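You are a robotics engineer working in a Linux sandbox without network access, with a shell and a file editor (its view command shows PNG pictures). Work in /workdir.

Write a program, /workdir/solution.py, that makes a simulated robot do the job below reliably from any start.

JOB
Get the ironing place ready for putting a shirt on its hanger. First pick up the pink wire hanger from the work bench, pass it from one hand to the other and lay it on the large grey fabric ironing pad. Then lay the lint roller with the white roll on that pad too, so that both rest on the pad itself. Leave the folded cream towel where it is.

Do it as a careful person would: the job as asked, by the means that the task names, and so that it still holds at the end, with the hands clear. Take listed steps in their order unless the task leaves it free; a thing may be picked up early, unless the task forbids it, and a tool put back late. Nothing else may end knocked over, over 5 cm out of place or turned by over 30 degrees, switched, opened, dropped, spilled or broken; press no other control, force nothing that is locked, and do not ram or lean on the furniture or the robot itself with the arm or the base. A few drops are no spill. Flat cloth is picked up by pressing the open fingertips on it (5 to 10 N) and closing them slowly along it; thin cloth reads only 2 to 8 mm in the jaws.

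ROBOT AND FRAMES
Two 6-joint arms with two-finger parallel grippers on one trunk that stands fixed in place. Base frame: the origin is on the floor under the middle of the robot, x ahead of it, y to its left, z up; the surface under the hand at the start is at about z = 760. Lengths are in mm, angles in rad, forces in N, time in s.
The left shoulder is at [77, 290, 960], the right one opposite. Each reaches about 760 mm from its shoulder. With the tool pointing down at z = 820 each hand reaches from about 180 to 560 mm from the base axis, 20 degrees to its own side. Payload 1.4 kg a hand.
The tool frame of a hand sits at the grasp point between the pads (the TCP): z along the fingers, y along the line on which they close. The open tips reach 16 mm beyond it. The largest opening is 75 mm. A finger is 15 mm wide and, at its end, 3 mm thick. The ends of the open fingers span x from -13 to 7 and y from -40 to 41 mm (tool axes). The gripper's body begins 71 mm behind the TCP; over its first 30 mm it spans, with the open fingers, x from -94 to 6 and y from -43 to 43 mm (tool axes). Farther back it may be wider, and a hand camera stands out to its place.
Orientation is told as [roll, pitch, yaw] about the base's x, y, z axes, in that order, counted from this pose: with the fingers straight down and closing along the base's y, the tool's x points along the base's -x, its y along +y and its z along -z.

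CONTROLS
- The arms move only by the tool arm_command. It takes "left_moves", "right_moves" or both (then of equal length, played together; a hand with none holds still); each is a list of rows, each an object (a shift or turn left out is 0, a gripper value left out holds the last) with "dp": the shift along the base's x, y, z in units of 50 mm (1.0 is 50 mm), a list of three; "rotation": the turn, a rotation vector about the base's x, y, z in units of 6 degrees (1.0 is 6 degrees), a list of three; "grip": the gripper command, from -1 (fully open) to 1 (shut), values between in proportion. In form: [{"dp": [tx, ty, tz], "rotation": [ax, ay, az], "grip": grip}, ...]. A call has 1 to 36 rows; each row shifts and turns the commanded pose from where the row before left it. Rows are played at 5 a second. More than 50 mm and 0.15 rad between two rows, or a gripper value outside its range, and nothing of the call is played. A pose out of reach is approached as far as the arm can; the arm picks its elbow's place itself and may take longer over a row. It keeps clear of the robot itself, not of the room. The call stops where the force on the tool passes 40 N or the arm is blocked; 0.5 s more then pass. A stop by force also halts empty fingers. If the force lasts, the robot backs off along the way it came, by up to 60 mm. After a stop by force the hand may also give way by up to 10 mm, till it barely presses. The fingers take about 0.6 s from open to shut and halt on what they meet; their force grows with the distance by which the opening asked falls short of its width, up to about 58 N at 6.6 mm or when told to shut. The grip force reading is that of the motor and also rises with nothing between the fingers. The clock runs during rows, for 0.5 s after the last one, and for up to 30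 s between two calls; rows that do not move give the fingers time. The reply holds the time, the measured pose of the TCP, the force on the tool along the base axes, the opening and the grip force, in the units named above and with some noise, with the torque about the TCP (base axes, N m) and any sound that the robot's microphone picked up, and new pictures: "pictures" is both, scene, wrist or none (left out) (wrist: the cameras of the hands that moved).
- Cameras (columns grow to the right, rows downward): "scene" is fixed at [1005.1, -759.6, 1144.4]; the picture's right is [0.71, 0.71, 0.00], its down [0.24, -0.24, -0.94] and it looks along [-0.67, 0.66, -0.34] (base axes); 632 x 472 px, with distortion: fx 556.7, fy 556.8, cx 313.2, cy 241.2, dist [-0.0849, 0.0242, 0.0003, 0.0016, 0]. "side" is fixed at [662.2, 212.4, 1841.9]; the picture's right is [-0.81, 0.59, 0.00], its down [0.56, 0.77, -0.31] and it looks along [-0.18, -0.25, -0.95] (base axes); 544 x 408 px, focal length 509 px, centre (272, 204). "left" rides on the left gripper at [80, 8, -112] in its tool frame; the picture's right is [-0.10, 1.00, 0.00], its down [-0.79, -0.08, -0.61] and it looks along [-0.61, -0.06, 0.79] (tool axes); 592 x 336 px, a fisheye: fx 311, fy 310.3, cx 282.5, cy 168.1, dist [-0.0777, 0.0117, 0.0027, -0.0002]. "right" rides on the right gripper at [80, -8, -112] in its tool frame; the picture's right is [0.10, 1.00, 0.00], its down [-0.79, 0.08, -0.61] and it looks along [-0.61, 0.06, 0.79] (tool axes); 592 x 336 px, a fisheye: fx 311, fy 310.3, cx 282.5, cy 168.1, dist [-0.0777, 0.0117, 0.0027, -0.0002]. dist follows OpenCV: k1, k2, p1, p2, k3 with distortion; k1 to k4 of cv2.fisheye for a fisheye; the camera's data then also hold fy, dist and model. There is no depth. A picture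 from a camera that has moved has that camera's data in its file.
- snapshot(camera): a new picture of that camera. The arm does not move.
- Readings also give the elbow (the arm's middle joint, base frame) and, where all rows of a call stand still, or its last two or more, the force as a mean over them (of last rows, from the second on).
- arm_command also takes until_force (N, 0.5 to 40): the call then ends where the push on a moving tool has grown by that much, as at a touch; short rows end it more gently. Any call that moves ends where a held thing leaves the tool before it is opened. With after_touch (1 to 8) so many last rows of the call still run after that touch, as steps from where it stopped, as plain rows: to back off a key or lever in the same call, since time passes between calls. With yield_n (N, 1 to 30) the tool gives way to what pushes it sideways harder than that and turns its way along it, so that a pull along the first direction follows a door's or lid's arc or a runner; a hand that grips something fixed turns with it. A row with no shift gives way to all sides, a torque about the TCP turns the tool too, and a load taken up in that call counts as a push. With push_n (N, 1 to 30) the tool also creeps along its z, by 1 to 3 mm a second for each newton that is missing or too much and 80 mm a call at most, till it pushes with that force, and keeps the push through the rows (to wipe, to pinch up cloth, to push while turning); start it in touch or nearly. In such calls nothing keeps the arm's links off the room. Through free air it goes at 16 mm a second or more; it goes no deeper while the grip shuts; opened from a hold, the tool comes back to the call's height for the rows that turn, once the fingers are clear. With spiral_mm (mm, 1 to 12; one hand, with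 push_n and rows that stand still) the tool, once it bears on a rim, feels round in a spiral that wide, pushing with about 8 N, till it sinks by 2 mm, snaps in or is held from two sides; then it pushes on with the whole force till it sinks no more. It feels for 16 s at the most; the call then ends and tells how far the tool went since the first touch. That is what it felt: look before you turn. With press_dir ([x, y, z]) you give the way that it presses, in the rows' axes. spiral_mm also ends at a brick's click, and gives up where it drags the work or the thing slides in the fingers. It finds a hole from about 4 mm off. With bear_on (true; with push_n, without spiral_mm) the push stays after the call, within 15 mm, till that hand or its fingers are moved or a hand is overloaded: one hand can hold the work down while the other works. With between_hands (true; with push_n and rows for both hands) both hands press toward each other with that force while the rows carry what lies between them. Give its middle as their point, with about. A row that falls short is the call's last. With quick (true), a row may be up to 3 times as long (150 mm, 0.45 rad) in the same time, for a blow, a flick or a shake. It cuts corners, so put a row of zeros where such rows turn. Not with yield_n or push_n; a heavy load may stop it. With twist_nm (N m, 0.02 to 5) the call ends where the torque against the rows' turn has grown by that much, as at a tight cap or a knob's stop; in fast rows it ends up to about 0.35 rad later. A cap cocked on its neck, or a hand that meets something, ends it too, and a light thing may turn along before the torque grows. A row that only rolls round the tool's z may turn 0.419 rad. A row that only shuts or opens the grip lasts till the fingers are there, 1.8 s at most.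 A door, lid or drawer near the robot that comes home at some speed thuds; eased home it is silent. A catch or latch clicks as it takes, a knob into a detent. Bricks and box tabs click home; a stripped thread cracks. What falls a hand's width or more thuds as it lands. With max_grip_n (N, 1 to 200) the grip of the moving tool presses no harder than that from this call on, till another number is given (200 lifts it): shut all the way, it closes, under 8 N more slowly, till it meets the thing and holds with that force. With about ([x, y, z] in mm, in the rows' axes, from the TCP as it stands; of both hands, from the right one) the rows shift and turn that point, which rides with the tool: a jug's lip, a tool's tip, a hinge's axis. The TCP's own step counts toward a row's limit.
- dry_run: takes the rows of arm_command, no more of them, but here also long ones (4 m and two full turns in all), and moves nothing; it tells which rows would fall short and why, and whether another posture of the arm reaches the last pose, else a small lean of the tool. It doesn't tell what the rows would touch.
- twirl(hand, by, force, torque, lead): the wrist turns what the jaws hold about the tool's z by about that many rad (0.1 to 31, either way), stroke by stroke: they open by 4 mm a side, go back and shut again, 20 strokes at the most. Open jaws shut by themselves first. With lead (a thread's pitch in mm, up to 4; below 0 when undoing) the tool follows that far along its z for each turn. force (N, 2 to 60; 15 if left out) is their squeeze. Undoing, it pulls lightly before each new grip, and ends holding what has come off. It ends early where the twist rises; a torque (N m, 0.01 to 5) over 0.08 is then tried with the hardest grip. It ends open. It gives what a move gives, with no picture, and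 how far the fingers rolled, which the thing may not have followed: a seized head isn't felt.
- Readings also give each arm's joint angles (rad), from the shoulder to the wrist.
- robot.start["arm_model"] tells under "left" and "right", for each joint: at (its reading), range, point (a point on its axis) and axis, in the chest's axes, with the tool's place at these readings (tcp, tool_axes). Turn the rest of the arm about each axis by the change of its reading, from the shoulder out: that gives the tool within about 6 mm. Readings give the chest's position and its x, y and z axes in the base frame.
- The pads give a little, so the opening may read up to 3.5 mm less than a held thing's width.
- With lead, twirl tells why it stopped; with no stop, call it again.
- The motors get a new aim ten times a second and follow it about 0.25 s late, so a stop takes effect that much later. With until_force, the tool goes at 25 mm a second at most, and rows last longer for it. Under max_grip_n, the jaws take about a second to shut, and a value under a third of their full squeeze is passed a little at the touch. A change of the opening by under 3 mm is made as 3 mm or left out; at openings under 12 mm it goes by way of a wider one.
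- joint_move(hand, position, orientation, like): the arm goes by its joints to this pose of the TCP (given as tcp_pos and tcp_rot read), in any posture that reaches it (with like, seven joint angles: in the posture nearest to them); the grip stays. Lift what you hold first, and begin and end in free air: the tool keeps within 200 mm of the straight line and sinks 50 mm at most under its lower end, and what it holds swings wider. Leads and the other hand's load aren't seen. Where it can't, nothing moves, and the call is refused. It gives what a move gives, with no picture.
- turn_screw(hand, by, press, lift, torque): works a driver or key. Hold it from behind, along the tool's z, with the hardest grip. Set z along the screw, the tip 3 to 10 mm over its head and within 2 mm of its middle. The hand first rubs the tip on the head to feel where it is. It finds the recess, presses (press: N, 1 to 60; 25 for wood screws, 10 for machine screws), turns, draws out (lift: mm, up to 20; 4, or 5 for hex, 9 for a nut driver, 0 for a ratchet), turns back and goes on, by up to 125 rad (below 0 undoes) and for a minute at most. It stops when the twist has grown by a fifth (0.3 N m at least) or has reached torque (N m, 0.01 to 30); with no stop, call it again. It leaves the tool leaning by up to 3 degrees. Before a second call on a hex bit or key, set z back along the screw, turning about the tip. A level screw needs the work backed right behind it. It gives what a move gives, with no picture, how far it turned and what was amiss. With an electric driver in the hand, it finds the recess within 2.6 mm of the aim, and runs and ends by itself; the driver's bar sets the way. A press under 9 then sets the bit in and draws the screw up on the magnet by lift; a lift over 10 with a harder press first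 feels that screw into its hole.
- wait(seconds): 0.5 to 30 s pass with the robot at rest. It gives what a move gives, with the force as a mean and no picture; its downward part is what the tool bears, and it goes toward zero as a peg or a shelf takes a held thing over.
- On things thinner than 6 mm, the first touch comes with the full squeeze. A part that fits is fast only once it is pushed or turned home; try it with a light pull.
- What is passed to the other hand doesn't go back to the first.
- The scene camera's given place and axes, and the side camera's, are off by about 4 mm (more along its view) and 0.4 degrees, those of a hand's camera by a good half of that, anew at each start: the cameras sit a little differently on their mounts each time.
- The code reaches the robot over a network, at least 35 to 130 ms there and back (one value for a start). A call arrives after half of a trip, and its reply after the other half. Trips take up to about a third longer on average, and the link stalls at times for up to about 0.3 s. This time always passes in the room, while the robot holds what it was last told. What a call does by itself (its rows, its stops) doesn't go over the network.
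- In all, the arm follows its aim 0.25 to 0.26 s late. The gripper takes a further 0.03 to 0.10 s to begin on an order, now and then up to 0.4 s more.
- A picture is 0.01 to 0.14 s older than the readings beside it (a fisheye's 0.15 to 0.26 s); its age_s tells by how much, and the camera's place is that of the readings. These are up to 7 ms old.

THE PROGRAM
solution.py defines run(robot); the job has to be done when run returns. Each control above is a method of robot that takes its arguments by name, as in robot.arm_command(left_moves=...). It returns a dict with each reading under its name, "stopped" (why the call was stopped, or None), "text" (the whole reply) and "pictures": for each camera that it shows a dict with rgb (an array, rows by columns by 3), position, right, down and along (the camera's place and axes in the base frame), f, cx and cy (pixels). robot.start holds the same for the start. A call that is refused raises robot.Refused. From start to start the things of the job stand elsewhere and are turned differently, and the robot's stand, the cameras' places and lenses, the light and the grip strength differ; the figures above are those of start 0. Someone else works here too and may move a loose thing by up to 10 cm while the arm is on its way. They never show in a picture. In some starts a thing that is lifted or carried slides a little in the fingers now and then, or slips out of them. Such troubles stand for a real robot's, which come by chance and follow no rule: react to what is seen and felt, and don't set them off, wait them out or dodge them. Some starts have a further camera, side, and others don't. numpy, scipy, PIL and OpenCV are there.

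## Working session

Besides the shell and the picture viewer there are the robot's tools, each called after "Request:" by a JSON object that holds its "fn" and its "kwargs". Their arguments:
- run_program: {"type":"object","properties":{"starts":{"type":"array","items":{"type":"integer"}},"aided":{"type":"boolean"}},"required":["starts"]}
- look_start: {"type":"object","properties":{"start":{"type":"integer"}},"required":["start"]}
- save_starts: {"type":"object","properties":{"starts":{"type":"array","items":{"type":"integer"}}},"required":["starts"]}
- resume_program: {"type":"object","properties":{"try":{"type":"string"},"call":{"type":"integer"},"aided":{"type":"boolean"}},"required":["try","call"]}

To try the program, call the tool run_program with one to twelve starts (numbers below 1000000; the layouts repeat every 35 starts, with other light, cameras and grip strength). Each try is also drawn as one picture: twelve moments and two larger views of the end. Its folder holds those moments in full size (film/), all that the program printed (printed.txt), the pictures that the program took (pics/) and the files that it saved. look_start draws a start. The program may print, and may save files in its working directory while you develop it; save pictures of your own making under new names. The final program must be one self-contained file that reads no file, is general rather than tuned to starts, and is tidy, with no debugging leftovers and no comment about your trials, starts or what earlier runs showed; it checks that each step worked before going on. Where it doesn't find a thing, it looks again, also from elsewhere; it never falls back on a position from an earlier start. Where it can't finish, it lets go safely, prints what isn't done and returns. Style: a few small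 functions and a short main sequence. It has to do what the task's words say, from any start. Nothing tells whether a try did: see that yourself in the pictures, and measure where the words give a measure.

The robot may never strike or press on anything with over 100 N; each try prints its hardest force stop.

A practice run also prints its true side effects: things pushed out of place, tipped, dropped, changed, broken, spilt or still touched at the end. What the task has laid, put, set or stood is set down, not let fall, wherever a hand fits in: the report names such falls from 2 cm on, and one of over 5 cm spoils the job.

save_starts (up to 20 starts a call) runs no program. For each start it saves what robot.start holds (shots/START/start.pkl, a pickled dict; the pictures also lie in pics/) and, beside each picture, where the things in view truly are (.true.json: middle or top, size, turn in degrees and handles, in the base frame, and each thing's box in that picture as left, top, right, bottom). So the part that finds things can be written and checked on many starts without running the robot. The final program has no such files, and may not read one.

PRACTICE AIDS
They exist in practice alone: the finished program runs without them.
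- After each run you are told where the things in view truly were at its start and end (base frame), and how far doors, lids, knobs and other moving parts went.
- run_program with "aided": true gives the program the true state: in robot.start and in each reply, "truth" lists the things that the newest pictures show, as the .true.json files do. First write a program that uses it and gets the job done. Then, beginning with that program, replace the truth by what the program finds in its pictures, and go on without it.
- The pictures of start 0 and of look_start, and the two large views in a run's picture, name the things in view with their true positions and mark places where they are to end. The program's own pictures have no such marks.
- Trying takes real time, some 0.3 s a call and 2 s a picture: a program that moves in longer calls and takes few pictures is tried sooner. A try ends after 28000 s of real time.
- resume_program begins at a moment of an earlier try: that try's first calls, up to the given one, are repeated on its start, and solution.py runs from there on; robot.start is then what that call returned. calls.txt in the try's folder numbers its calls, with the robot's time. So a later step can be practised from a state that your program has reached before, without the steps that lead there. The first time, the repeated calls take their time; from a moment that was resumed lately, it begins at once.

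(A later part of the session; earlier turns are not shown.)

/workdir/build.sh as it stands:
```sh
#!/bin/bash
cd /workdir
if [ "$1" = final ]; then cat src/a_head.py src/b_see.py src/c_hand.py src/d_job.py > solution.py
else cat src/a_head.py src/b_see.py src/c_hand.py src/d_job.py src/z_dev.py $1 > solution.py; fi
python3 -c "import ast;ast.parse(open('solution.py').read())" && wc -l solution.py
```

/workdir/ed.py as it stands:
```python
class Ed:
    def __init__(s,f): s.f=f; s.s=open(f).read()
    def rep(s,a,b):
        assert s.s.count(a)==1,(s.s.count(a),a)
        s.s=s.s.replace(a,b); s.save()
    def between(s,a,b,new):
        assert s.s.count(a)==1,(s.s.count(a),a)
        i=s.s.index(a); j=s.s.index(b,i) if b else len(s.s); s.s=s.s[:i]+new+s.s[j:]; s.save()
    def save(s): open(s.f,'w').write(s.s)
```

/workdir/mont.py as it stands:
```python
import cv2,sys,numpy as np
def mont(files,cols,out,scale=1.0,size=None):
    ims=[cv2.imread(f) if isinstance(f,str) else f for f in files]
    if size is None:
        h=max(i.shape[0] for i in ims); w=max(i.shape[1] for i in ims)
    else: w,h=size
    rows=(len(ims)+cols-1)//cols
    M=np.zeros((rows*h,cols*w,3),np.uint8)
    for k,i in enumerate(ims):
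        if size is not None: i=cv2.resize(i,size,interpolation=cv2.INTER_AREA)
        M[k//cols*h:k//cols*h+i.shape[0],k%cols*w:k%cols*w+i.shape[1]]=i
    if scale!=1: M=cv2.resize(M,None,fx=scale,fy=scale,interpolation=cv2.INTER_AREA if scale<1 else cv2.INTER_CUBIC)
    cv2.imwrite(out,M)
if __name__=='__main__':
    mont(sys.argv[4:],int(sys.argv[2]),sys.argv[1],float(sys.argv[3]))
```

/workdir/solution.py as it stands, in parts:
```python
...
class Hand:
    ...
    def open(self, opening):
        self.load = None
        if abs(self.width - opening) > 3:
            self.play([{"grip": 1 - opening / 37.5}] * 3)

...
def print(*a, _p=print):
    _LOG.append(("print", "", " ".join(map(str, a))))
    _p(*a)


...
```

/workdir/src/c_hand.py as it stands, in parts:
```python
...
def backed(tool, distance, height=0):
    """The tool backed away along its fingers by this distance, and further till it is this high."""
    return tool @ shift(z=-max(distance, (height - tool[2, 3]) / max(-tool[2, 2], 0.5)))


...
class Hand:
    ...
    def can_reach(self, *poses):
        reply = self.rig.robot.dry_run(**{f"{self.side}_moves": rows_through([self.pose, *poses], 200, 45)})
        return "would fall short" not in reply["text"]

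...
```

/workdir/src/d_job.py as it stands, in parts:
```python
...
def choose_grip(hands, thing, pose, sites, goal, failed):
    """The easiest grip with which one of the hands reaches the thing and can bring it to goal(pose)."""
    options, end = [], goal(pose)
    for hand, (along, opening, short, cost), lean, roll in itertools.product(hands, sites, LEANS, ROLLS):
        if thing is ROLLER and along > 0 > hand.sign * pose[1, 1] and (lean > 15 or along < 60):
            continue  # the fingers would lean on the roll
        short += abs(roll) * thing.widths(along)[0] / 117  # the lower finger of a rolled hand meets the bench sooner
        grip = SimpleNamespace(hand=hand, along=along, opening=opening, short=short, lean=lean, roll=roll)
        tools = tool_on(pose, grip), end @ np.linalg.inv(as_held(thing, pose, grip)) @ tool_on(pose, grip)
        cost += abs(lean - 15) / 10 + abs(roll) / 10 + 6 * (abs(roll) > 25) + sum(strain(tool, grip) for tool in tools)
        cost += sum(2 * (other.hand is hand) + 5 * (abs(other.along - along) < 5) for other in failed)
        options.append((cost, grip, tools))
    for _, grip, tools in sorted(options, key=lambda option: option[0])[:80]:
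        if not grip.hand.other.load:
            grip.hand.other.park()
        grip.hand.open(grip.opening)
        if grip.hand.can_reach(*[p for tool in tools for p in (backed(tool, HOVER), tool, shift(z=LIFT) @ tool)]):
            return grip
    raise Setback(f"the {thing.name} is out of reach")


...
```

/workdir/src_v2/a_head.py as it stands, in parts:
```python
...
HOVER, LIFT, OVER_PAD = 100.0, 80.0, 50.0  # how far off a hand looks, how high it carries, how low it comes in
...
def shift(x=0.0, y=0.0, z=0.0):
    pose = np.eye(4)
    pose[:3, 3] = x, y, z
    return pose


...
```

```bash
cd /workdir && python3 - <<'EOF'
from ed import Ed
d=Ed('src/d_job.py')
d.rep("for _, grip, tools in sorted(","for _, grip, (first, last) in sorted(")
d.rep("""grip.hand.can_reach(*[p for tool in tools for p in (backed(tool, HOVER), tool, shift(z=LIFT) @ tool)]):""",
"""grip.hand.can_reach(backed(first, HOVER), first, shift(z=LIFT) @ first, shift(z=OVER_PAD) @ last, last):""")
EOF
./build.sh; cat t16.py | head -50
```

```text
949 solution.py
# offline coverage of roller grips when it is moved by up to 100 mm
from lg import *
import json
H={s:SimpleNamespace(sign=g,side=s) for s,g in(('left',1),('right',-1))}
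def ok(tool,grip):
    x,y=apply(tool,(0,0,-260))[:2]-(60,300*grip.hand.sign)
    return np.hypot(x,y)<470 and abs(tool_angles(tool)[2]-np.degrees(np.arctan2(y,x)))<116 and tool[0,3]>188+.54*grip.opening-1.15*min(grip.roll,20)-3
from collections import Counter
C=Counter(); bad=[]
for s in range(35):
    T=json.load(open(glob.glob(f'shots/{s}/**/*side.true.json',recursive=True)[0])); T=T.get('things',T) if isinstance(T,dict) else T; T={t['name']:t for t in T}
    if len([n for n in NAME.values() if n in T])<4: continue
    pad=tpose(PAD,T); r0=tpose(ROLLER,T); hanger=pad@shift(-36,-8,2.6)@turn('z',33); spots,cl=room_for_roller(pad,hanger)
    for dx,dy in((0,0),(0,-100),(0,100),(-50,-85),(-20,-95),(30,-95)):
        pose=shift(dx,dy)@r0
        if pose[0,3]<200: continue
        sw=np.abs((spots[:,2]+heading(pad)-heading(pose)+180)%360-180); x,y,a=spots[np.argmax(np.minimum(cl,25)-sw/15-100*(sw>80))]
        carry=pad@shift(x,y,25.3)@turn('z',a)@np.linalg.inv(pose); best=None
        for h,(al,op,sh,c),lean,roll in itertools.product(H.values(),ROLLER.sites(0,0),LEANS,ROLLS):
            g=SimpleNamespace(hand=h,along=al,opening=op,short=sh,lean=lean,roll=roll)
            if al>0>h.sign*pose[1,1] and (lean>15 or al<60): continue
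            tools=tool_on(pose,g),carry@tool_on(pose,g)
            if not all(ok(t,g) for t in tools): continue
            c+=abs(lean-15)/10+abs(roll)/10+6*(abs(roll)>25)+sum(strain(t,g) for t in tools)
            if best is None or c<best[0]: best=(c,h.side[0],al,op,lean,roll)
        C[(dx,dy)==(0,0),None if best is None else (best[1],best[2]<0,best[5])]+=1
        if best is None or best[5]==-30 or best[2]>0: bad.append((s,dx,dy,I(pose[:2,3]),best and (round(best[0],1),*best[1:])))
print(sorted(C.items(),key=str)); print(*bad,sep='\n')
```

Request:
{"fn": "run_program", "kwargs": {"starts": [162,174,193,197,141,145,148,151,153,156], "aided": true}}

```text
start 162: the program ran to its end; ended at 117 s after 71 calls; force stops 0; side effects: none; picture: runs/021_start162/film.png
truly, at the start (base frame, mm): wire hanger middle [484.0, -250.0, 818.0], turned 90.0 degrees; ironing pad middle [370.0, 180.0, 767.0], turned 90.0 degrees; lint roller middle [235.0, -209.0, 786.0], turned 80.0 degrees; folded hand towel middle [395.0, -241.0, 787.0], turned 90.0 degrees; iron cord middle [487.0, 421.0, 916.0]; middle bench drawer middle [312.0, -320.0, 632.0], slid to 0.0 (shut 0.0, open 330.0)
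truly, at the end (base frame, mm): wire hanger middle [412.0, 224.0, 776.0], turned 124.0 degrees; ironing pad middle [370.0, 180.0, 767.0], turned 90.0 degrees; lint roller middle [303.0, 108.0, 800.0], turned 118.0 degrees; iron cord middle [487.0, 421.0, 916.0]; bench light switch rocker middle [180.0, 445.0, 1243.0], turned to 7.0 degrees (shut -7.0, open 7.0); folded hand towel middle [395.0, -241.0, 787.0], turned 90.0 degrees; iron plug middle [430.0, 448.0, 1300.0], turned 0.0 degrees; middle bench drawer middle [312.0, -320.0, 632.0], slid to 0.0 (shut 0.0, open 330.0)
truly, parts that move: middle bench drawer slides from 0 (shut) to 330 (open) mm: 0 at the start, 0 to 0 on the way, 0 at the end; bench light switch rocker turns from -7 (shut) to 7 (open) degrees: 7 at the start, 7 to 7 on the way, 7 at the end
Done.

start 174: the program ran to its end; ended at 142 s after 91 calls; force stops 0; side effects: none; picture: runs/021_start174/film.png
truly, at the start (base frame, mm): wire hanger middle [484.0, -250.0, 818.0], turned 90.0 degrees; ironing pad middle [370.0, 180.0, 767.0], turned 90.0 degrees; lint roller middle [224.0, -204.0, 786.0], turned 93.0 degrees; folded hand towel middle [395.0, -241.0, 787.0], turned 90.0 degrees; middle bench drawer middle [312.0, -320.0, 632.0], slid to 0.0 (shut 0.0, open 330.0); iron cord middle [487.0, 421.0, 916.0]
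truly, at the end (base frame, mm): wire hanger middle [414.0, 216.0, 776.0], turned 123.0 degrees; ironing pad middle [370.0, 180.0, 767.0], turned 90.0 degrees; lint roller middle [307.0, 104.0, 800.0], turned 116.0 degrees; bench light switch rocker middle [180.0, 445.0, 1243.0], turned to 7.0 degrees (shut -7.0, open 7.0); iron cord middle [487.0, 421.0, 916.0]; folded hand towel middle [395.0, -241.0, 787.0], turned 90.0 degrees; iron plug middle [430.0, 448.0, 1300.0], turned 0.0 degrees; middle bench drawer middle [312.0, -320.0, 632.0], slid to 0.0 (shut 0.0, open 330.0)
truly, parts that move: middle bench drawer slides from 0 (shut) to 330 (open) mm: 0 at the start, 0 to 0 on the way, 0 at the end; bench light switch rocker turns from -7 (shut) to 7 (open) degrees: 7 at the start, 7 to 7 on the way, 7 at the end
Done.

start 193: the program ran to its end; ended at 115 s after 74 calls; force stops 0; side effects: none; picture: runs/021_start193/film.png
truly, at the start (base frame, mm): wire hanger middle [484.0, -250.0, 818.0], turned 90.0 degrees; ironing pad middle [370.0, 180.0, 767.0], turned 90.0 degrees; lint roller middle [207.0, -185.0, 786.0], turned 91.0 degrees; folded hand towel middle [395.0, -241.0, 787.0], turned 90.0 degrees; iron cord middle [487.0, 421.0, 916.0]; bench light switch rocker middle [180.0, 445.0, 1243.0], turned to 7.0 degrees (shut -7.0, open 7.0)
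truly, at the end (base frame, mm): wire hanger middle [411.0, 223.0, 776.0], turned 123.0 degrees; ironing pad middle [370.0, 180.0, 767.0], turned 90.0 degrees; lint roller middle [307.0, 107.0, 800.0], turned 117.0 degrees; iron cord middle [487.0, 421.0, 916.0]; bench light switch rocker middle [180.0, 445.0, 1243.0], turned to 7.0 degrees (shut -7.0, open 7.0); folded hand towel middle [395.0, -241.0, 787.0], turned 90.0 degrees; iron plug middle [430.0, 448.0, 1300.0], turned 0.0 degrees
truly, parts that move: bench light switch rocker turns from -7 (shut) to 7 (open) degrees: 7 at the start, 7 to 7 on the way, 7 at the end
Done.

start 197: the program ran to its end; ended at 158 s after 109 calls; force stops 0; side effects: none; picture: runs/021_start197/film.png
truly, at the start (base frame, mm): wire hanger middle [484.0, -250.0, 818.0], turned 90.0 degrees; ironing pad middle [370.0, 180.0, 767.0], turned 90.0 degrees; lint roller middle [235.0, -209.0, 786.0], turned 80.0 degrees; folded hand towel middle [395.0, -241.0, 787.0], turned 90.0 degrees; iron cord middle [487.0, 421.0, 916.0]; bench light switch rocker middle [180.0, 445.0, 1243.0], turned to 7.0 degrees (shut -7.0, open 7.0)
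truly, at the end (base frame, mm): wire hanger middle [413.0, 222.0, 776.0], turned 123.0 degrees; ironing pad middle [370.0, 180.0, 767.0], turned 90.0 degrees; lint roller middle [304.0, 107.0, 800.0], turned 117.0 degrees; iron cord middle [487.0, 421.0, 916.0]; bench light switch rocker middle [180.0, 445.0, 1243.0], turned to 7.0 degrees (shut -7.0, open 7.0); folded hand towel middle [395.0, -241.0, 787.0], turned 90.0 degrees; iron plug middle [430.0, 448.0, 1300.0], turned 0.0 degrees
truly, parts that move: bench light switch rocker turns from -7 (shut) to 7 (open) degrees: 7 at the start, 7 to 7 on the way, 7 at the end
Setback: the roller slipped out of the left hand.
Setback: the roller slipped out of the left hand.
Done.

start 141: the program ran to its end; ended at 120 s after 80 calls; force stops 0; side effects: none; picture: runs/021_start141/film.png
truly, at the start (base frame, mm): wire hanger middle [584.0, -150.0, 818.0], turned 90.0 degrees; ironing pad middle [470.0, 280.0, 767.0], turned 90.0 degrees; lint roller middle [299.0, -80.0, 786.0], turned 90.0 degrees; left bench drawer middle [412.0, 233.0, 632.0], slid to 0.0 (shut 0.0, open 330.0); folded hand towel middle [495.0, -141.0, 787.0], turned 90.0 degrees; iron cord middle [587.0, 521.0, 916.0]; middle bench drawer middle [413.0, -220.0, 632.0], slid to 0.0 (shut 0.0, open 330.0); right bench drawer middle [413.0, -673.0, 632.0], slid to 0.0 (shut 0.0, open 330.0); bench light switch rocker middle [280.0, 545.0, 1243.0], turned to 7.0 degrees (shut -7.0, open 7.0)
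truly, at the end (base frame, mm): wire hanger middle [516.0, 322.0, 776.0], turned 124.0 degrees; ironing pad middle [470.0, 280.0, 767.0], turned 90.0 degrees; lint roller middle [408.0, 204.0, 800.0], turned 117.0 degrees; bench light switch rocker middle [280.0, 545.0, 1243.0], turned to 7.0 degrees (shut -7.0, open 7.0); left bench drawer middle [412.0, 233.0, 632.0], slid to 0.0 (shut 0.0, open 330.0); iron cord middle [587.0, 521.0, 916.0]
truly, parts that move: left bench drawer slides from 0 (shut) to 330 (open) mm: 0 at the start, 0 to 0 on the way, 0 at the end; middle bench drawer slides from 0 (shut) to 330 (open) mm: 0 at the start, 0 to 0 on the way, 0 at the end; right bench drawer slides from 0 (shut) to 330 (open) mm: 0 at the start, 0 to 0 on the way, 0 at the end; bench light switch rocker turns from -7 (shut) to 7 (open) degrees: 7 at the start, 7 to 7 on the way, 7 at the end
Done.

start 145: the program ran to its end; ended at 118 s after 76 calls; force stops 0; side effects: none; picture: runs/021_start145/film.png
truly, at the start (base frame, mm): wire hanger middle [484.0, -200.0, 818.0], turned 90.0 degrees; ironing pad middle [370.0, 230.0, 767.0], turned 90.0 degrees; lint roller middle [221.0, -182.0, 786.0], turned 80.0 degrees; folded hand towel middle [395.0, -191.0, 787.0], turned 90.0 degrees; iron cord middle [487.0, 471.0, 916.0]
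truly, at the end (base frame, mm): wire hanger middle [416.0, 272.0, 776.0], turned 123.0 degrees; ironing pad middle [370.0, 230.0, 767.0], turned 90.0 degrees; lint roller middle [302.0, 157.0, 800.0], turned 117.0 degrees; iron cord middle [487.0, 471.0, 916.0]; bench light switch rocker middle [180.0, 495.0, 1243.0], turned to 7.0 degrees (shut -7.0, open 7.0); folded hand towel middle [395.0, -191.0, 787.0], turned 90.0 degrees; iron plug middle [430.0, 498.0, 1300.0], turned 0.0 degrees
truly, parts that move: bench light switch rocker turns from -7 (shut) to 7 (open) degrees: 7 at the start, 7 to 7 on the way, 7 at the end
Done.

start 148: the program ran to its end; ended at 124 s after 78 calls; force stops 0; side effects: none; picture: runs/021_start148/film.png
truly, at the start (base frame, mm): wire hanger middle [534.0, -200.0, 818.0], turned 90.0 degrees; ironing pad middle [420.0, 230.0, 767.0], turned 90.0 degrees; lint roller middle [266.0, -83.0, 786.0], turned 85.0 degrees; iron cord middle [537.0, 471.0, 916.0]; left bench drawer middle [362.0, 183.0, 632.0], slid to 0.0 (shut 0.0, open 330.0); folded hand towel middle [445.0, -191.0, 787.0], turned 90.0 degrees; middle bench drawer middle [362.0, -270.0, 632.0], slid to 0.0 (shut 0.0, open 330.0); right bench drawer middle [362.0, -723.0, 632.0], slid to 0.0 (shut 0.0, open 330.0)
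truly, at the end (base frame, mm): wire hanger middle [460.0, 280.0, 776.0], turned 124.0 degrees; ironing pad middle [420.0, 230.0, 767.0], turned 90.0 degrees; lint roller middle [350.0, 160.0, 800.0], turned 117.0 degrees; bench light switch rocker middle [230.0, 495.0, 1243.0], turned to 7.0 degrees (shut -7.0, open 7.0); iron cord middle [537.0, 471.0, 916.0]; left bench drawer middle [362.0, 183.0, 632.0], slid to 0.0 (shut 0.0, open 330.0); folded hand towel middle [445.0, -191.0, 787.0], turned 90.0 degrees; middle bench drawer middle [362.0, -270.0, 632.0], slid to 0.0 (shut 0.0, open 330.0)
truly, parts that move: left bench drawer slides from 0 (shut) to 330 (open) mm: 0 at the start, 0 to 0 on the way, 0 at the end; middle bench drawer slides from 0 (shut) to 330 (open) mm: 0 at the start, 0 to 0 on the way, 0 at the end; right bench drawer slides from 0 (shut) to 330 (open) mm: 0 at the start, 0 to 0 on the way, 0 at the end; bench light switch rocker turns from -7 (shut) to 7 (open) degrees: 7 at the start, 7 to 7 on the way, 7 at the end
Done.

start 151: the program ran to its end; ended at 114 s after 72 calls; force stops 0; side effects: none; picture: runs/021_start151/film.png
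truly, at the start (base frame, mm): wire hanger middle [534.0, -150.0, 818.0], turned 90.0 degrees; ironing pad middle [420.0, 280.0, 767.0], turned 90.0 degrees; lint roller middle [280.0, -122.0, 786.0], turned -85.0 degrees; left bench drawer middle [362.0, 233.0, 632.0], slid to 0.0 (shut 0.0, open 330.0); folded hand towel middle [445.0, -141.0, 787.0], turned 90.0 degrees; iron cord middle [537.0, 521.0, 916.0]; middle bench drawer middle [362.0, -220.0, 632.0], slid to 0.0 (shut 0.0, open 330.0); right bench drawer middle [362.0, -673.0, 632.0], slid to 0.0 (shut 0.0, open 330.0)
truly, at the end (base frame, mm): wire hanger middle [461.0, 321.0, 776.0], turned 123.0 degrees; ironing pad middle [420.0, 280.0, 767.0], turned 90.0 degrees; lint roller middle [340.0, 218.0, 800.0], turned -63.0 degrees; bench light switch rocker middle [230.0, 545.0, 1243.0], turned to 7.0 degrees (shut -7.0, open 7.0); left bench drawer middle [362.0, 233.0, 632.0], slid to 0.0 (shut 0.0, open 330.0); iron cord middle [537.0, 521.0, 916.0]; right bench drawer middle [362.0, -673.0, 632.0], slid to 0.0 (shut 0.0, open 330.0); folded hand towel middle [445.0, -141.0, 787.0], turned 90.0 degrees
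truly, parts that move: left bench drawer slides from 0 (shut) to 330 (open) mm: 0 at the start, 0 to 0 on the way, 0 at the end; middle bench drawer slides from 0 (shut) to 330 (open) mm: 0 at the start, 0 to 0 on the way, 0 at the end; right bench drawer slides from 0 (shut) to 330 (open) mm: 0 at the start, 0 to 0 on the way, 0 at the end; bench light switch rocker turns from -7 (shut) to 7 (open) degrees: 7 at the start, 7 to 7 on the way, 7 at the end
Done.

start 153: the program ran to its end; ended at 124 s after 76 calls; force stops 0; side effects: none; picture: runs/021_start153/film.png
truly, at the start (base frame, mm): wire hanger middle [484.0, -100.0, 818.0], turned 90.0 degrees; ironing pad middle [370.0, 330.0, 767.0], turned 90.0 degrees; lint roller middle [241.0, -15.0, 786.0], turned 91.0 degrees; iron cord middle [487.0, 571.0, 916.0]; folded hand towel middle [395.0, -91.0, 787.0], turned 90.0 degrees; bench light switch rocker middle [180.0, 595.0, 1243.0], turned to 7.0 degrees (shut -7.0, open 7.0)
truly, at the end (base frame, mm): wire hanger middle [416.0, 375.0, 776.0], turned 124.0 degrees; ironing pad middle [370.0, 330.0, 767.0], turned 90.0 degrees; lint roller middle [310.0, 256.0, 800.0], turned 117.0 degrees; iron cord middle [487.0, 571.0, 916.0]; bench light switch rocker middle [180.0, 595.0, 1243.0], turned to 7.0 degrees (shut -7.0, open 7.0)
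truly, parts that move: bench light switch rocker turns from -7 (shut) to 7 (open) degrees: 7 at the start, 7 to 7 on the way, 7 at the end
Done.

start 156: the program ran to its end; ended at 119 s after 72 calls; force stops 0; side effects: none; picture: runs/021_start156/film.png
truly, at the start (base frame, mm): wire hanger middle [584.0, -100.0, 818.0], turned 90.0 degrees; ironing pad middle [470.0, 330.0, 767.0], turned 90.0 degrees; lint roller middle [339.0, 6.0, 786.0], turned -79.0 degrees; left bench drawer middle [412.0, 283.0, 632.0], slid to 0.0 (shut 0.0, open 330.0); folded hand towel middle [495.0, -91.0, 787.0], turned 90.0 degrees; iron cord middle [587.0, 571.0, 916.0]; right bench drawer middle [413.0, -623.0, 632.0], slid to 0.0 (shut 0.0, open 330.0); middle bench drawer middle [413.0, -170.0, 632.0], slid to 0.0 (shut 0.0, open 330.0)
truly, at the end (base frame, mm): wire hanger middle [513.0, 374.0, 776.0], turned 123.0 degrees; ironing pad middle [470.0, 330.0, 767.0], turned 90.0 degrees; lint roller middle [393.0, 270.0, 800.0], turned -63.0 degrees; left bench drawer middle [412.0, 283.0, 632.0], slid to 0.0 (shut 0.0, open 330.0); right bench drawer middle [413.0, -623.0, 632.0], slid to 0.0 (shut 0.0, open 330.0)
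truly, parts that move: left bench drawer slides from 0 (shut) to 330 (open) mm: 0 at the start, 0 to 0 on the way, 0 at the end; right bench drawer slides from 0 (shut) to 330 (open) mm: 0 at the start, 0 to 0 on the way, 0 at the end; middle bench drawer slides from 0 (shut) to 330 (open) mm: 0 at the start, 0 to 0 on the way, 0 at the end
Done.
```

```bash
cd /workdir && python3 sm.py 021 | cut -c1-330; cp -r src src_v3
```

```text
021_start141  5:R(-163,o32,l15,r0) w3.5 21:L(30,o32,l15,r0) w3.4 47:L(-40,o72,l15,r0) 54:L(-40,o72,l22,r0) w51.0 dry11 tilt [] | LOW 52:rol@left 0.69/1.00
021_start145  5:R(-163,o32,l8,r0) w3.4 21:L(30,o32,l15,r0) w3.5 47:L(-70,o72,l15,r0) 51:L(-70,o72,l15,r10) w51.2 dry11 tilt [] | LOW 64:rol@left 0.71/0.62
021_start148  5:R(-163,o32,l15,r0) w3.6 21:L(30,o32,l15,r0) w3.6 46:L(-40,o72,l15,r0) 53:L(-40,o72,l15,r0) w50.7 dry11 tilt [] | LOW 51:rol@left 0.68/1.00
021_start151  5:R(-163,o32,l15,r0) w3.1 21:L(30,o32,l15,r0) w3.7 47:L(-40,o72,l22,r0) w50.7 dry9 tilt [] | LOW -
021_start153  5:R(-163,o32,l15,r0) w3.1 21:L(30,o32,l15,r0) w3.8 52:L(-40,o72,l15,r10) w50.9 dry9 tilt [] | LOW -
021_start156  5:R(-163,o32,l15,r0) w3.4 21:L(30,o32,l15,r0) w3.5 47:L(-40,o72,l15,r0) w50.7 dry9 tilt [] | LOW -
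021_start162  5:R(-163,o32,l8,r10) w3.6 21:L(30,o32,l15,r0) w3.2 47:L(-40,o72,l22,r0) w50.8 dry9 tilt [] | LOW -
021_start174  5:R(-163,o32,l8,r10) w3.6 22:L(30,o32,l15,r0) w3.5 44:F18@set_down 51:L(-40,o72,l22,r10) 58:R(-40,o72,l22,r20) w50.9 dry11 tilt [] | LOW 38:pad@left 0.72/0.52
021_start193  5:R(-163,o32,l8,r10) w3.2 21:L(30,o32,l15,r0) w3.4 48:L(-42,o63,l15,r20) w50.7 dry9 tilt [] | LOW -
021_start197  5:R(-163,o32,l8,r10) w3.4 21:L(30,o32,l15,r0) w3.5 47:L(-40,o72,l22,r0) w50.8 58:STOP[pick_up:stopped in row 6 (left hand): the held thing left the tool; ] 58:>>the roller slip left hand. 64:L(-40,o72,l15,r0) w50.8 78:STOP[set_down:stopped in row 5 (left hand): the held thing left the tool; ] 78:>>the roller slip l
```

View /workdir/runs/021_start197/film.png

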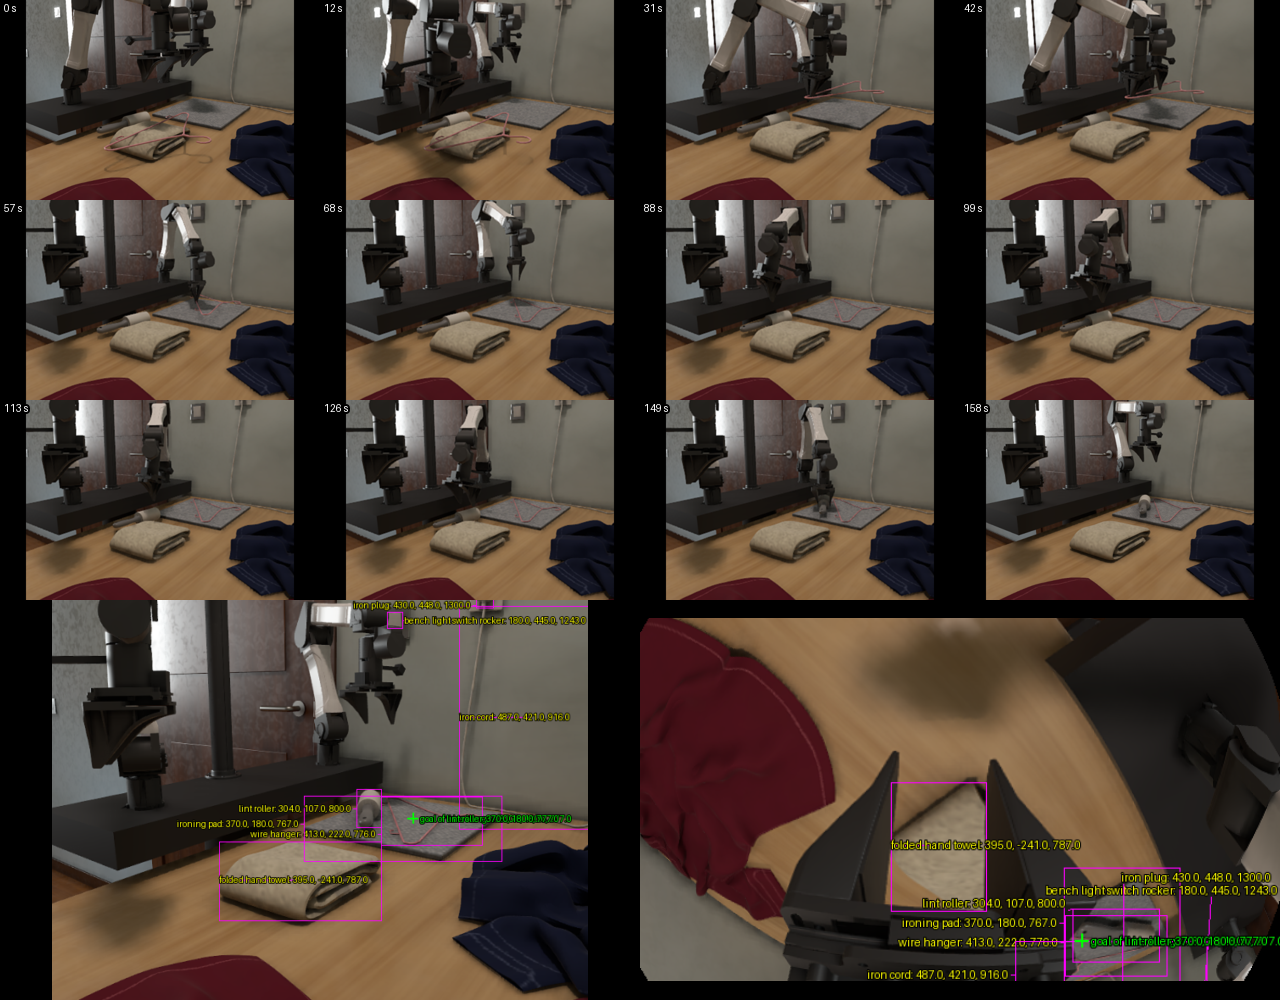

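```bash
cd /workdir && python3 lg.py s 021_start174 22 50 | cut -c1-165; python3 lg.py s 021_start197 56 112 | grep -v "dry \|choose_grip/open\|straddle\|close_in/move" | cut -c1-150
```

```text
22   GRIP hand=left along=30 opening=32 short=5 lean=15 roll=0
23 36s take/close_in/move/send l n12 [382 92 1003|1 -15 -90] F[-4 2 -3] w32.5 
24   close_in left hanger r45 0.92/0.66 [385 13 904 h-1] d[4 -20 3 -5 0 -2] [478 30 899 y89 t90]
26 38s take/close_in/move/send l n5 [385 60 968|0 -15 -91] F[-2 2 0] w32.5 
27   close_in left hanger r45 0.92/0.62 [385 15 902 h-1] d[0 2 -1 0 0 0] [478 30 899 y89 t90]
29 40s take/grasp/straddle/move/send l n3 [386 59 957|0 -15 -91] F[0 1 1] w32.5 
30 42s take/grasp/straddle/send l n6 [387 51 928|0 -15 -91] F[0 1 2] w32.5 
31 44s take/grasp/straddle/send l n6 [386 47 907|0 -15 -91] F[0 0 2] w32.5 
32 46s take/grasp/shut/send l n4 [385 47 905|0 -15 -91] F[-2 2 1] w3.5 
33 48s open/send r n3 [385 -132 902|9 -8 89] F[-2 -1 -1] w39.6 
34 49s park/withdraw/send r n6 [393 -139 958|9 -8 89] F[-5 -2 -2] w39.6 
35 53s park/move/send r n17 [238 -468 990|0 -1 45] F[-2 2 -2] w39.6 
36 55s set_down/move/send l n6 [346 134 896|-2 -11 -71] F[3 -1 0] w3.5 
37 57s set_down/move/send l n6 [323 198 837|-1 -10 -57] F[3 -1 0] w3.5 
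38   set_down left hanger r0 0.96/0.40 [339 175 830 h32] d[-1 4 -1 0 0 0] [414 233 830 y122 t89]
38   set_down left pad r45 0.72/0.52 [373 156 773 h-1] d[-4 -23 -3 -2 0 -1] [370 180 767 y90 t0]
39 60s set_down/move/send l n4 [318 177 835|-1 -11 -57] F[-2 2 0] w3.5 
40   set_down left hanger r0 0.96/0.40 [334 154 829 h33] d[0 0 0 0 0 0] [410 215 828 y123 t90]
40   set_down left pad r45 0.98/0.43 [371 167 774 h-0] d[-2 11 1 -2 -1 0] [370 180 767 y90 t0]
41 63s set_down/move/send l n4 [324 180 807|-1 -14 -57] F[0 -1 2] w3.5 
42 64s set_down/move/send l n3 [319 182 804|-2 -13 -57] F[0 -1 0] w3.5 
43 67s set_down/creep/send l n10 [321 182 792|-1 -14 -57] F[-1 0 4] w3.6 
44 68s set_down/creep/send l n5 [322 182 792|-1 -14 -57] F[-1 -1 18] w3.7 
45 70s set_down/open/send l n3 [318 179 792|-3 -14 -57] F[-1 0 6] w31.4 
46 72s set_down/withdraw/send l n9 [305 214 908|-2 -13 -57] F[0 -1 -2] w31.8 
47   find left hanger r45 0.99/0.64 [342 151 781 h32] d[4 -7 -6 0 0 0] [414 216 776 y123 t90]
47   find left pad r45 1.00/0.53 [375 164 777 h-0] d[3 -3 3 0 0 0] [370 180 767 y90 t0]
48   find left hanger r45 0.99/0.64 [342 151 781 h32] d[0 0 0 0 0 0] [414 216 776 y123 t90]
48   find left pad r45 1.00/0.53 [375 164 777 h-0] d[0 0 0 0 0 0] [370 180 767 y90 t0]
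49   find side roller r560 0.93/1.00 [230 -205 785 h-178]  [224 -204 786 y93 t0]
50 78s pick_up/take/choose_grip/choose_grip/open/send l n3 [305 215 909|-2 -13 -57] F[1 -1 -2] w71.8 
57 85s pick_up/take/grasp/shut/send l n4 [239 -166 788|0 -22 -100] F[0 2 1] w50.8 
58 86s pick_up/move/send l n6 [236 -165 854|0 -21 -100] F[0 1 -1] w0.0 stopped in row 6 (left hand): the held thing left the tool; the comman
58   >> Setback: the roller slipped out of the left hand.
59 88s send l n5 [236 -151 880|-1 -20 -100] F[0 -2 -1] w0.0 
60   find left hanger r45 0.00/0.00 [323 132 773 h34] d[-8 -42 0 0 0 0] [413 222 776 y123 t90]
60   find left hanger r140 0.00/0.00 [188 95 777 h-6] d[-144 -79 3 -1 0 -40] [413 222 776 y123 t90]
60   find left hanger r560 0.29/0.56 [254 -486 825 h40]  [413 222 776 y123 t90]
61   find side hanger r45 0.98/1.00 [333 164 773 h33] d[2 -9 0 -3 0 -1] [413 222 776 y123 t90]
61   find side pad r45 0.97/1.00 [368 172 772 h-0] d[3 -12 3 0 0 -1] [370 180 767 y90 t0]
62   find side roller r45 0.92/1.00 [230 -200 789 h171] d[1 2 3 -2 0 1] [233 -194 786 y81 t0]
64   GRIP hand=left along=-40 opening=72 short=-5 lean=15 roll=0
67   close_in left roller r45 0.92/0.72 [232 -181 797 h171] d[1 18 7 2 0 0] [233 -194 786 y81 t0]
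70   close_in left roller r45 0.81/0.95 [233 -186 793 h171] d[1 -5 -3 1 0 0] [233 -194 786 y81 t0]
75 108s pick_up/take/grasp/shut/send l n4 [239 -150 788|0 -15 -99] F[-2 5 1] w50.8 
76 110s pick_up/move/send l n6 [237 -146 851|-1 -13 -99] F[0 0 -2] w50.8 
77   pick_up left roller r0 0.72/0.74 [227 -187 852 h171] d[-4 -5 -3 -1 0 0] [230 -191 846 y80 t2]
78 113s set_down/move/send l n9 [253 -43 861|0 -15 -86] F[0 0 0] w0.0 stopped in row 5 (left hand): the held thing left the tool; the comman
78   >> Setback: the roller slipped out of the left hand.
79 115s send l n5 [251 -34 884|-1 -14 -85] F[0 0 -2] w0.0 
80   find left hanger r45 0.17/0.05 [337 183 773 h31] d[4 19 -1 0 -1 -3] [413 222 776 y123 t90]
80   find left hanger r140 0.17/0.05 [328 181 776 h32] d[-5 17 3 0 -1 -1] [413 222 776 y123 t90]
80   find left hanger r560 0.51/0.28 [368 -362 786 h-110]  [413 222 776 y123 t90]
81   find side hanger r45 0.98/1.00 [333 164 774 h33] d[0 0 0 0 0 0] [413 222 776 y123 t90]
81   find side pad r45 0.97/1.00 [368 172 773 h-0] d[0 0 1 0 0 0] [370 180 767 y90 t0]
82   find side roller r45 0.79/1.00 [235 -143 788 h173] d[-18 -58 2 -1 0 -11] [237 -139 786 y83 t18]
84   GRIP hand=left along=-40 opening=72 short=-5 lean=15 roll=0
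86   close_in left roller r45 0.89/0.73 [234 -128 794 h173] d[-1 15 7 1 0 1] [237 -139 786 y83 t18]
89   close_in left roller r45 0.83/0.90 [233 -132 792 h173] d[0 -4 -2 1 0 0] [237 -139 786 y83 t18]
94 133s pick_up/take/grasp/shut/send l n4 [239 -94 789|0 -15 -97] F[-1 0 2] w50.8 
95 134s pick_up/move/send l n6 [235 -87 851|-1 -13 -96] F[2 -1 -3] w50.8 
96 136s pick_up/move/send l n3 [238 -94 866|0 -15 -96] F[1 -1 -3] w50.8 
97   pick_up left roller r0 0.78/0.75 [230 -134 867 h173] d[-3 -3 -3 0 0 -1] [232 -139 862 y83 t19]
98 139s set_down/move/send l n8 [264 41 875|0 -16 -77] F[3 -3 -1] w50.8 
99 141s set_down/move/send l n7 [280 142 851|0 -15 -62] F[2 -2 -2] w50.8 
100   set_down left roller r0 0.78/0.74 [297 105 851 h-152] d[1 1 0 0 0 0] [300 101 853 y117 t19]
100   set_down left hanger r45 0.99/0.42 [332 174 774 h34] d[-1 9 1 3 -1 1] [413 222 776 y123 t90]
101 144s set_down/move/send l n4 [282 145 826|1 -14 -62] F[-2 3 1] w50.8 
102 145s set_down/move/send l n3 [281 147 821|1 -13 -62] F[0 0 1] w50.8 
103 147s set_down/creep/send l n10 [281 146 799|2 -13 -63] F[0 1 1] w50.8 
104 149s set_down/creep/send l n5 [282 146 798|2 -13 -63] F[-1 1 4] w50.8 
105 150s set_down/open/send l n3 [282 146 798|2 -13 -63] F[0 0 0] w71.8 
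106 153s set_down/withdraw/send l n8 [262 172 911|2 -13 -62] F[-1 -1 -2] w71.8 
107   find left roller r45 0.72/0.88 [299 113 800 h-152] d[0 4 3 -1 -1 0] [304 107 800 y117 t18]
107   find left hanger r45 0.99/0.45 [331 175 774 h34] d[-1 2 0 0 0 0] [413 222 776 y123 t90]
107   find left pad r45 0.95/0.46 [364 185 769 h1] d[-4 14 -3 0 1 1] [370 180 767 y90 t0]
108 156s withdraw/send l n5 [255 180 960|2 -13 -62] F[-1 0 -2] w71.8 
109 158s move/send l n8 [235 278 994|0 -1 -90] F[1 -1 0] w71.8 
109   >> Done.
```

```bash
cd /workdir && ./build.sh final && awk 'length>120{print FILENAME": "FNR": "length}' solution.py; python3 -m pyflakes solution.py 2>&1 | head; python3 - <<'EOF'
import ast,re
s=open('/workdir/solution.py').read(); t=ast.parse(s)
names=set()
for n in ast.walk(t):
    if isinstance(n,(ast.FunctionDef,ast.ClassDef)): names.add(n.name)
    if isinstance(n,ast.Name) and isinstance(n.ctx,ast.Store): names.add(n.id)
    if isinstance(n,ast.Attribute) and isinstance(n.ctx,ast.Store): names.add(n.attr)
print([n for n in names if len(re.findall(r'\b'+re.escape(n)+r'\b',s))<2])
F=[(n.end_lineno-n.lineno+1,n.name) for n in ast.walk(t) if isinstance(n,ast.FunctionDef)]
print(len(F),sorted(F)[::-1][:12])
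print(sum(1 for l in s.splitlines() if l.strip()))
EOF
```

```text
878 solution.py
solution.py: 263: 121
solution.py: 272: 124
solution.py: 298: 121
python3.13: No module named pyflakes
['run']
103 [(34, 'outline'), (30, 'fit'), (24, 'set_down'), (23, 'search'), (22, 'trace'), (19, 'choose_grip'), (17, 'project'), (16, 'lay_roller'), (15, 'views'), (15, 'persist'), (15, 'grasp'), (13, 'take')]
688
```

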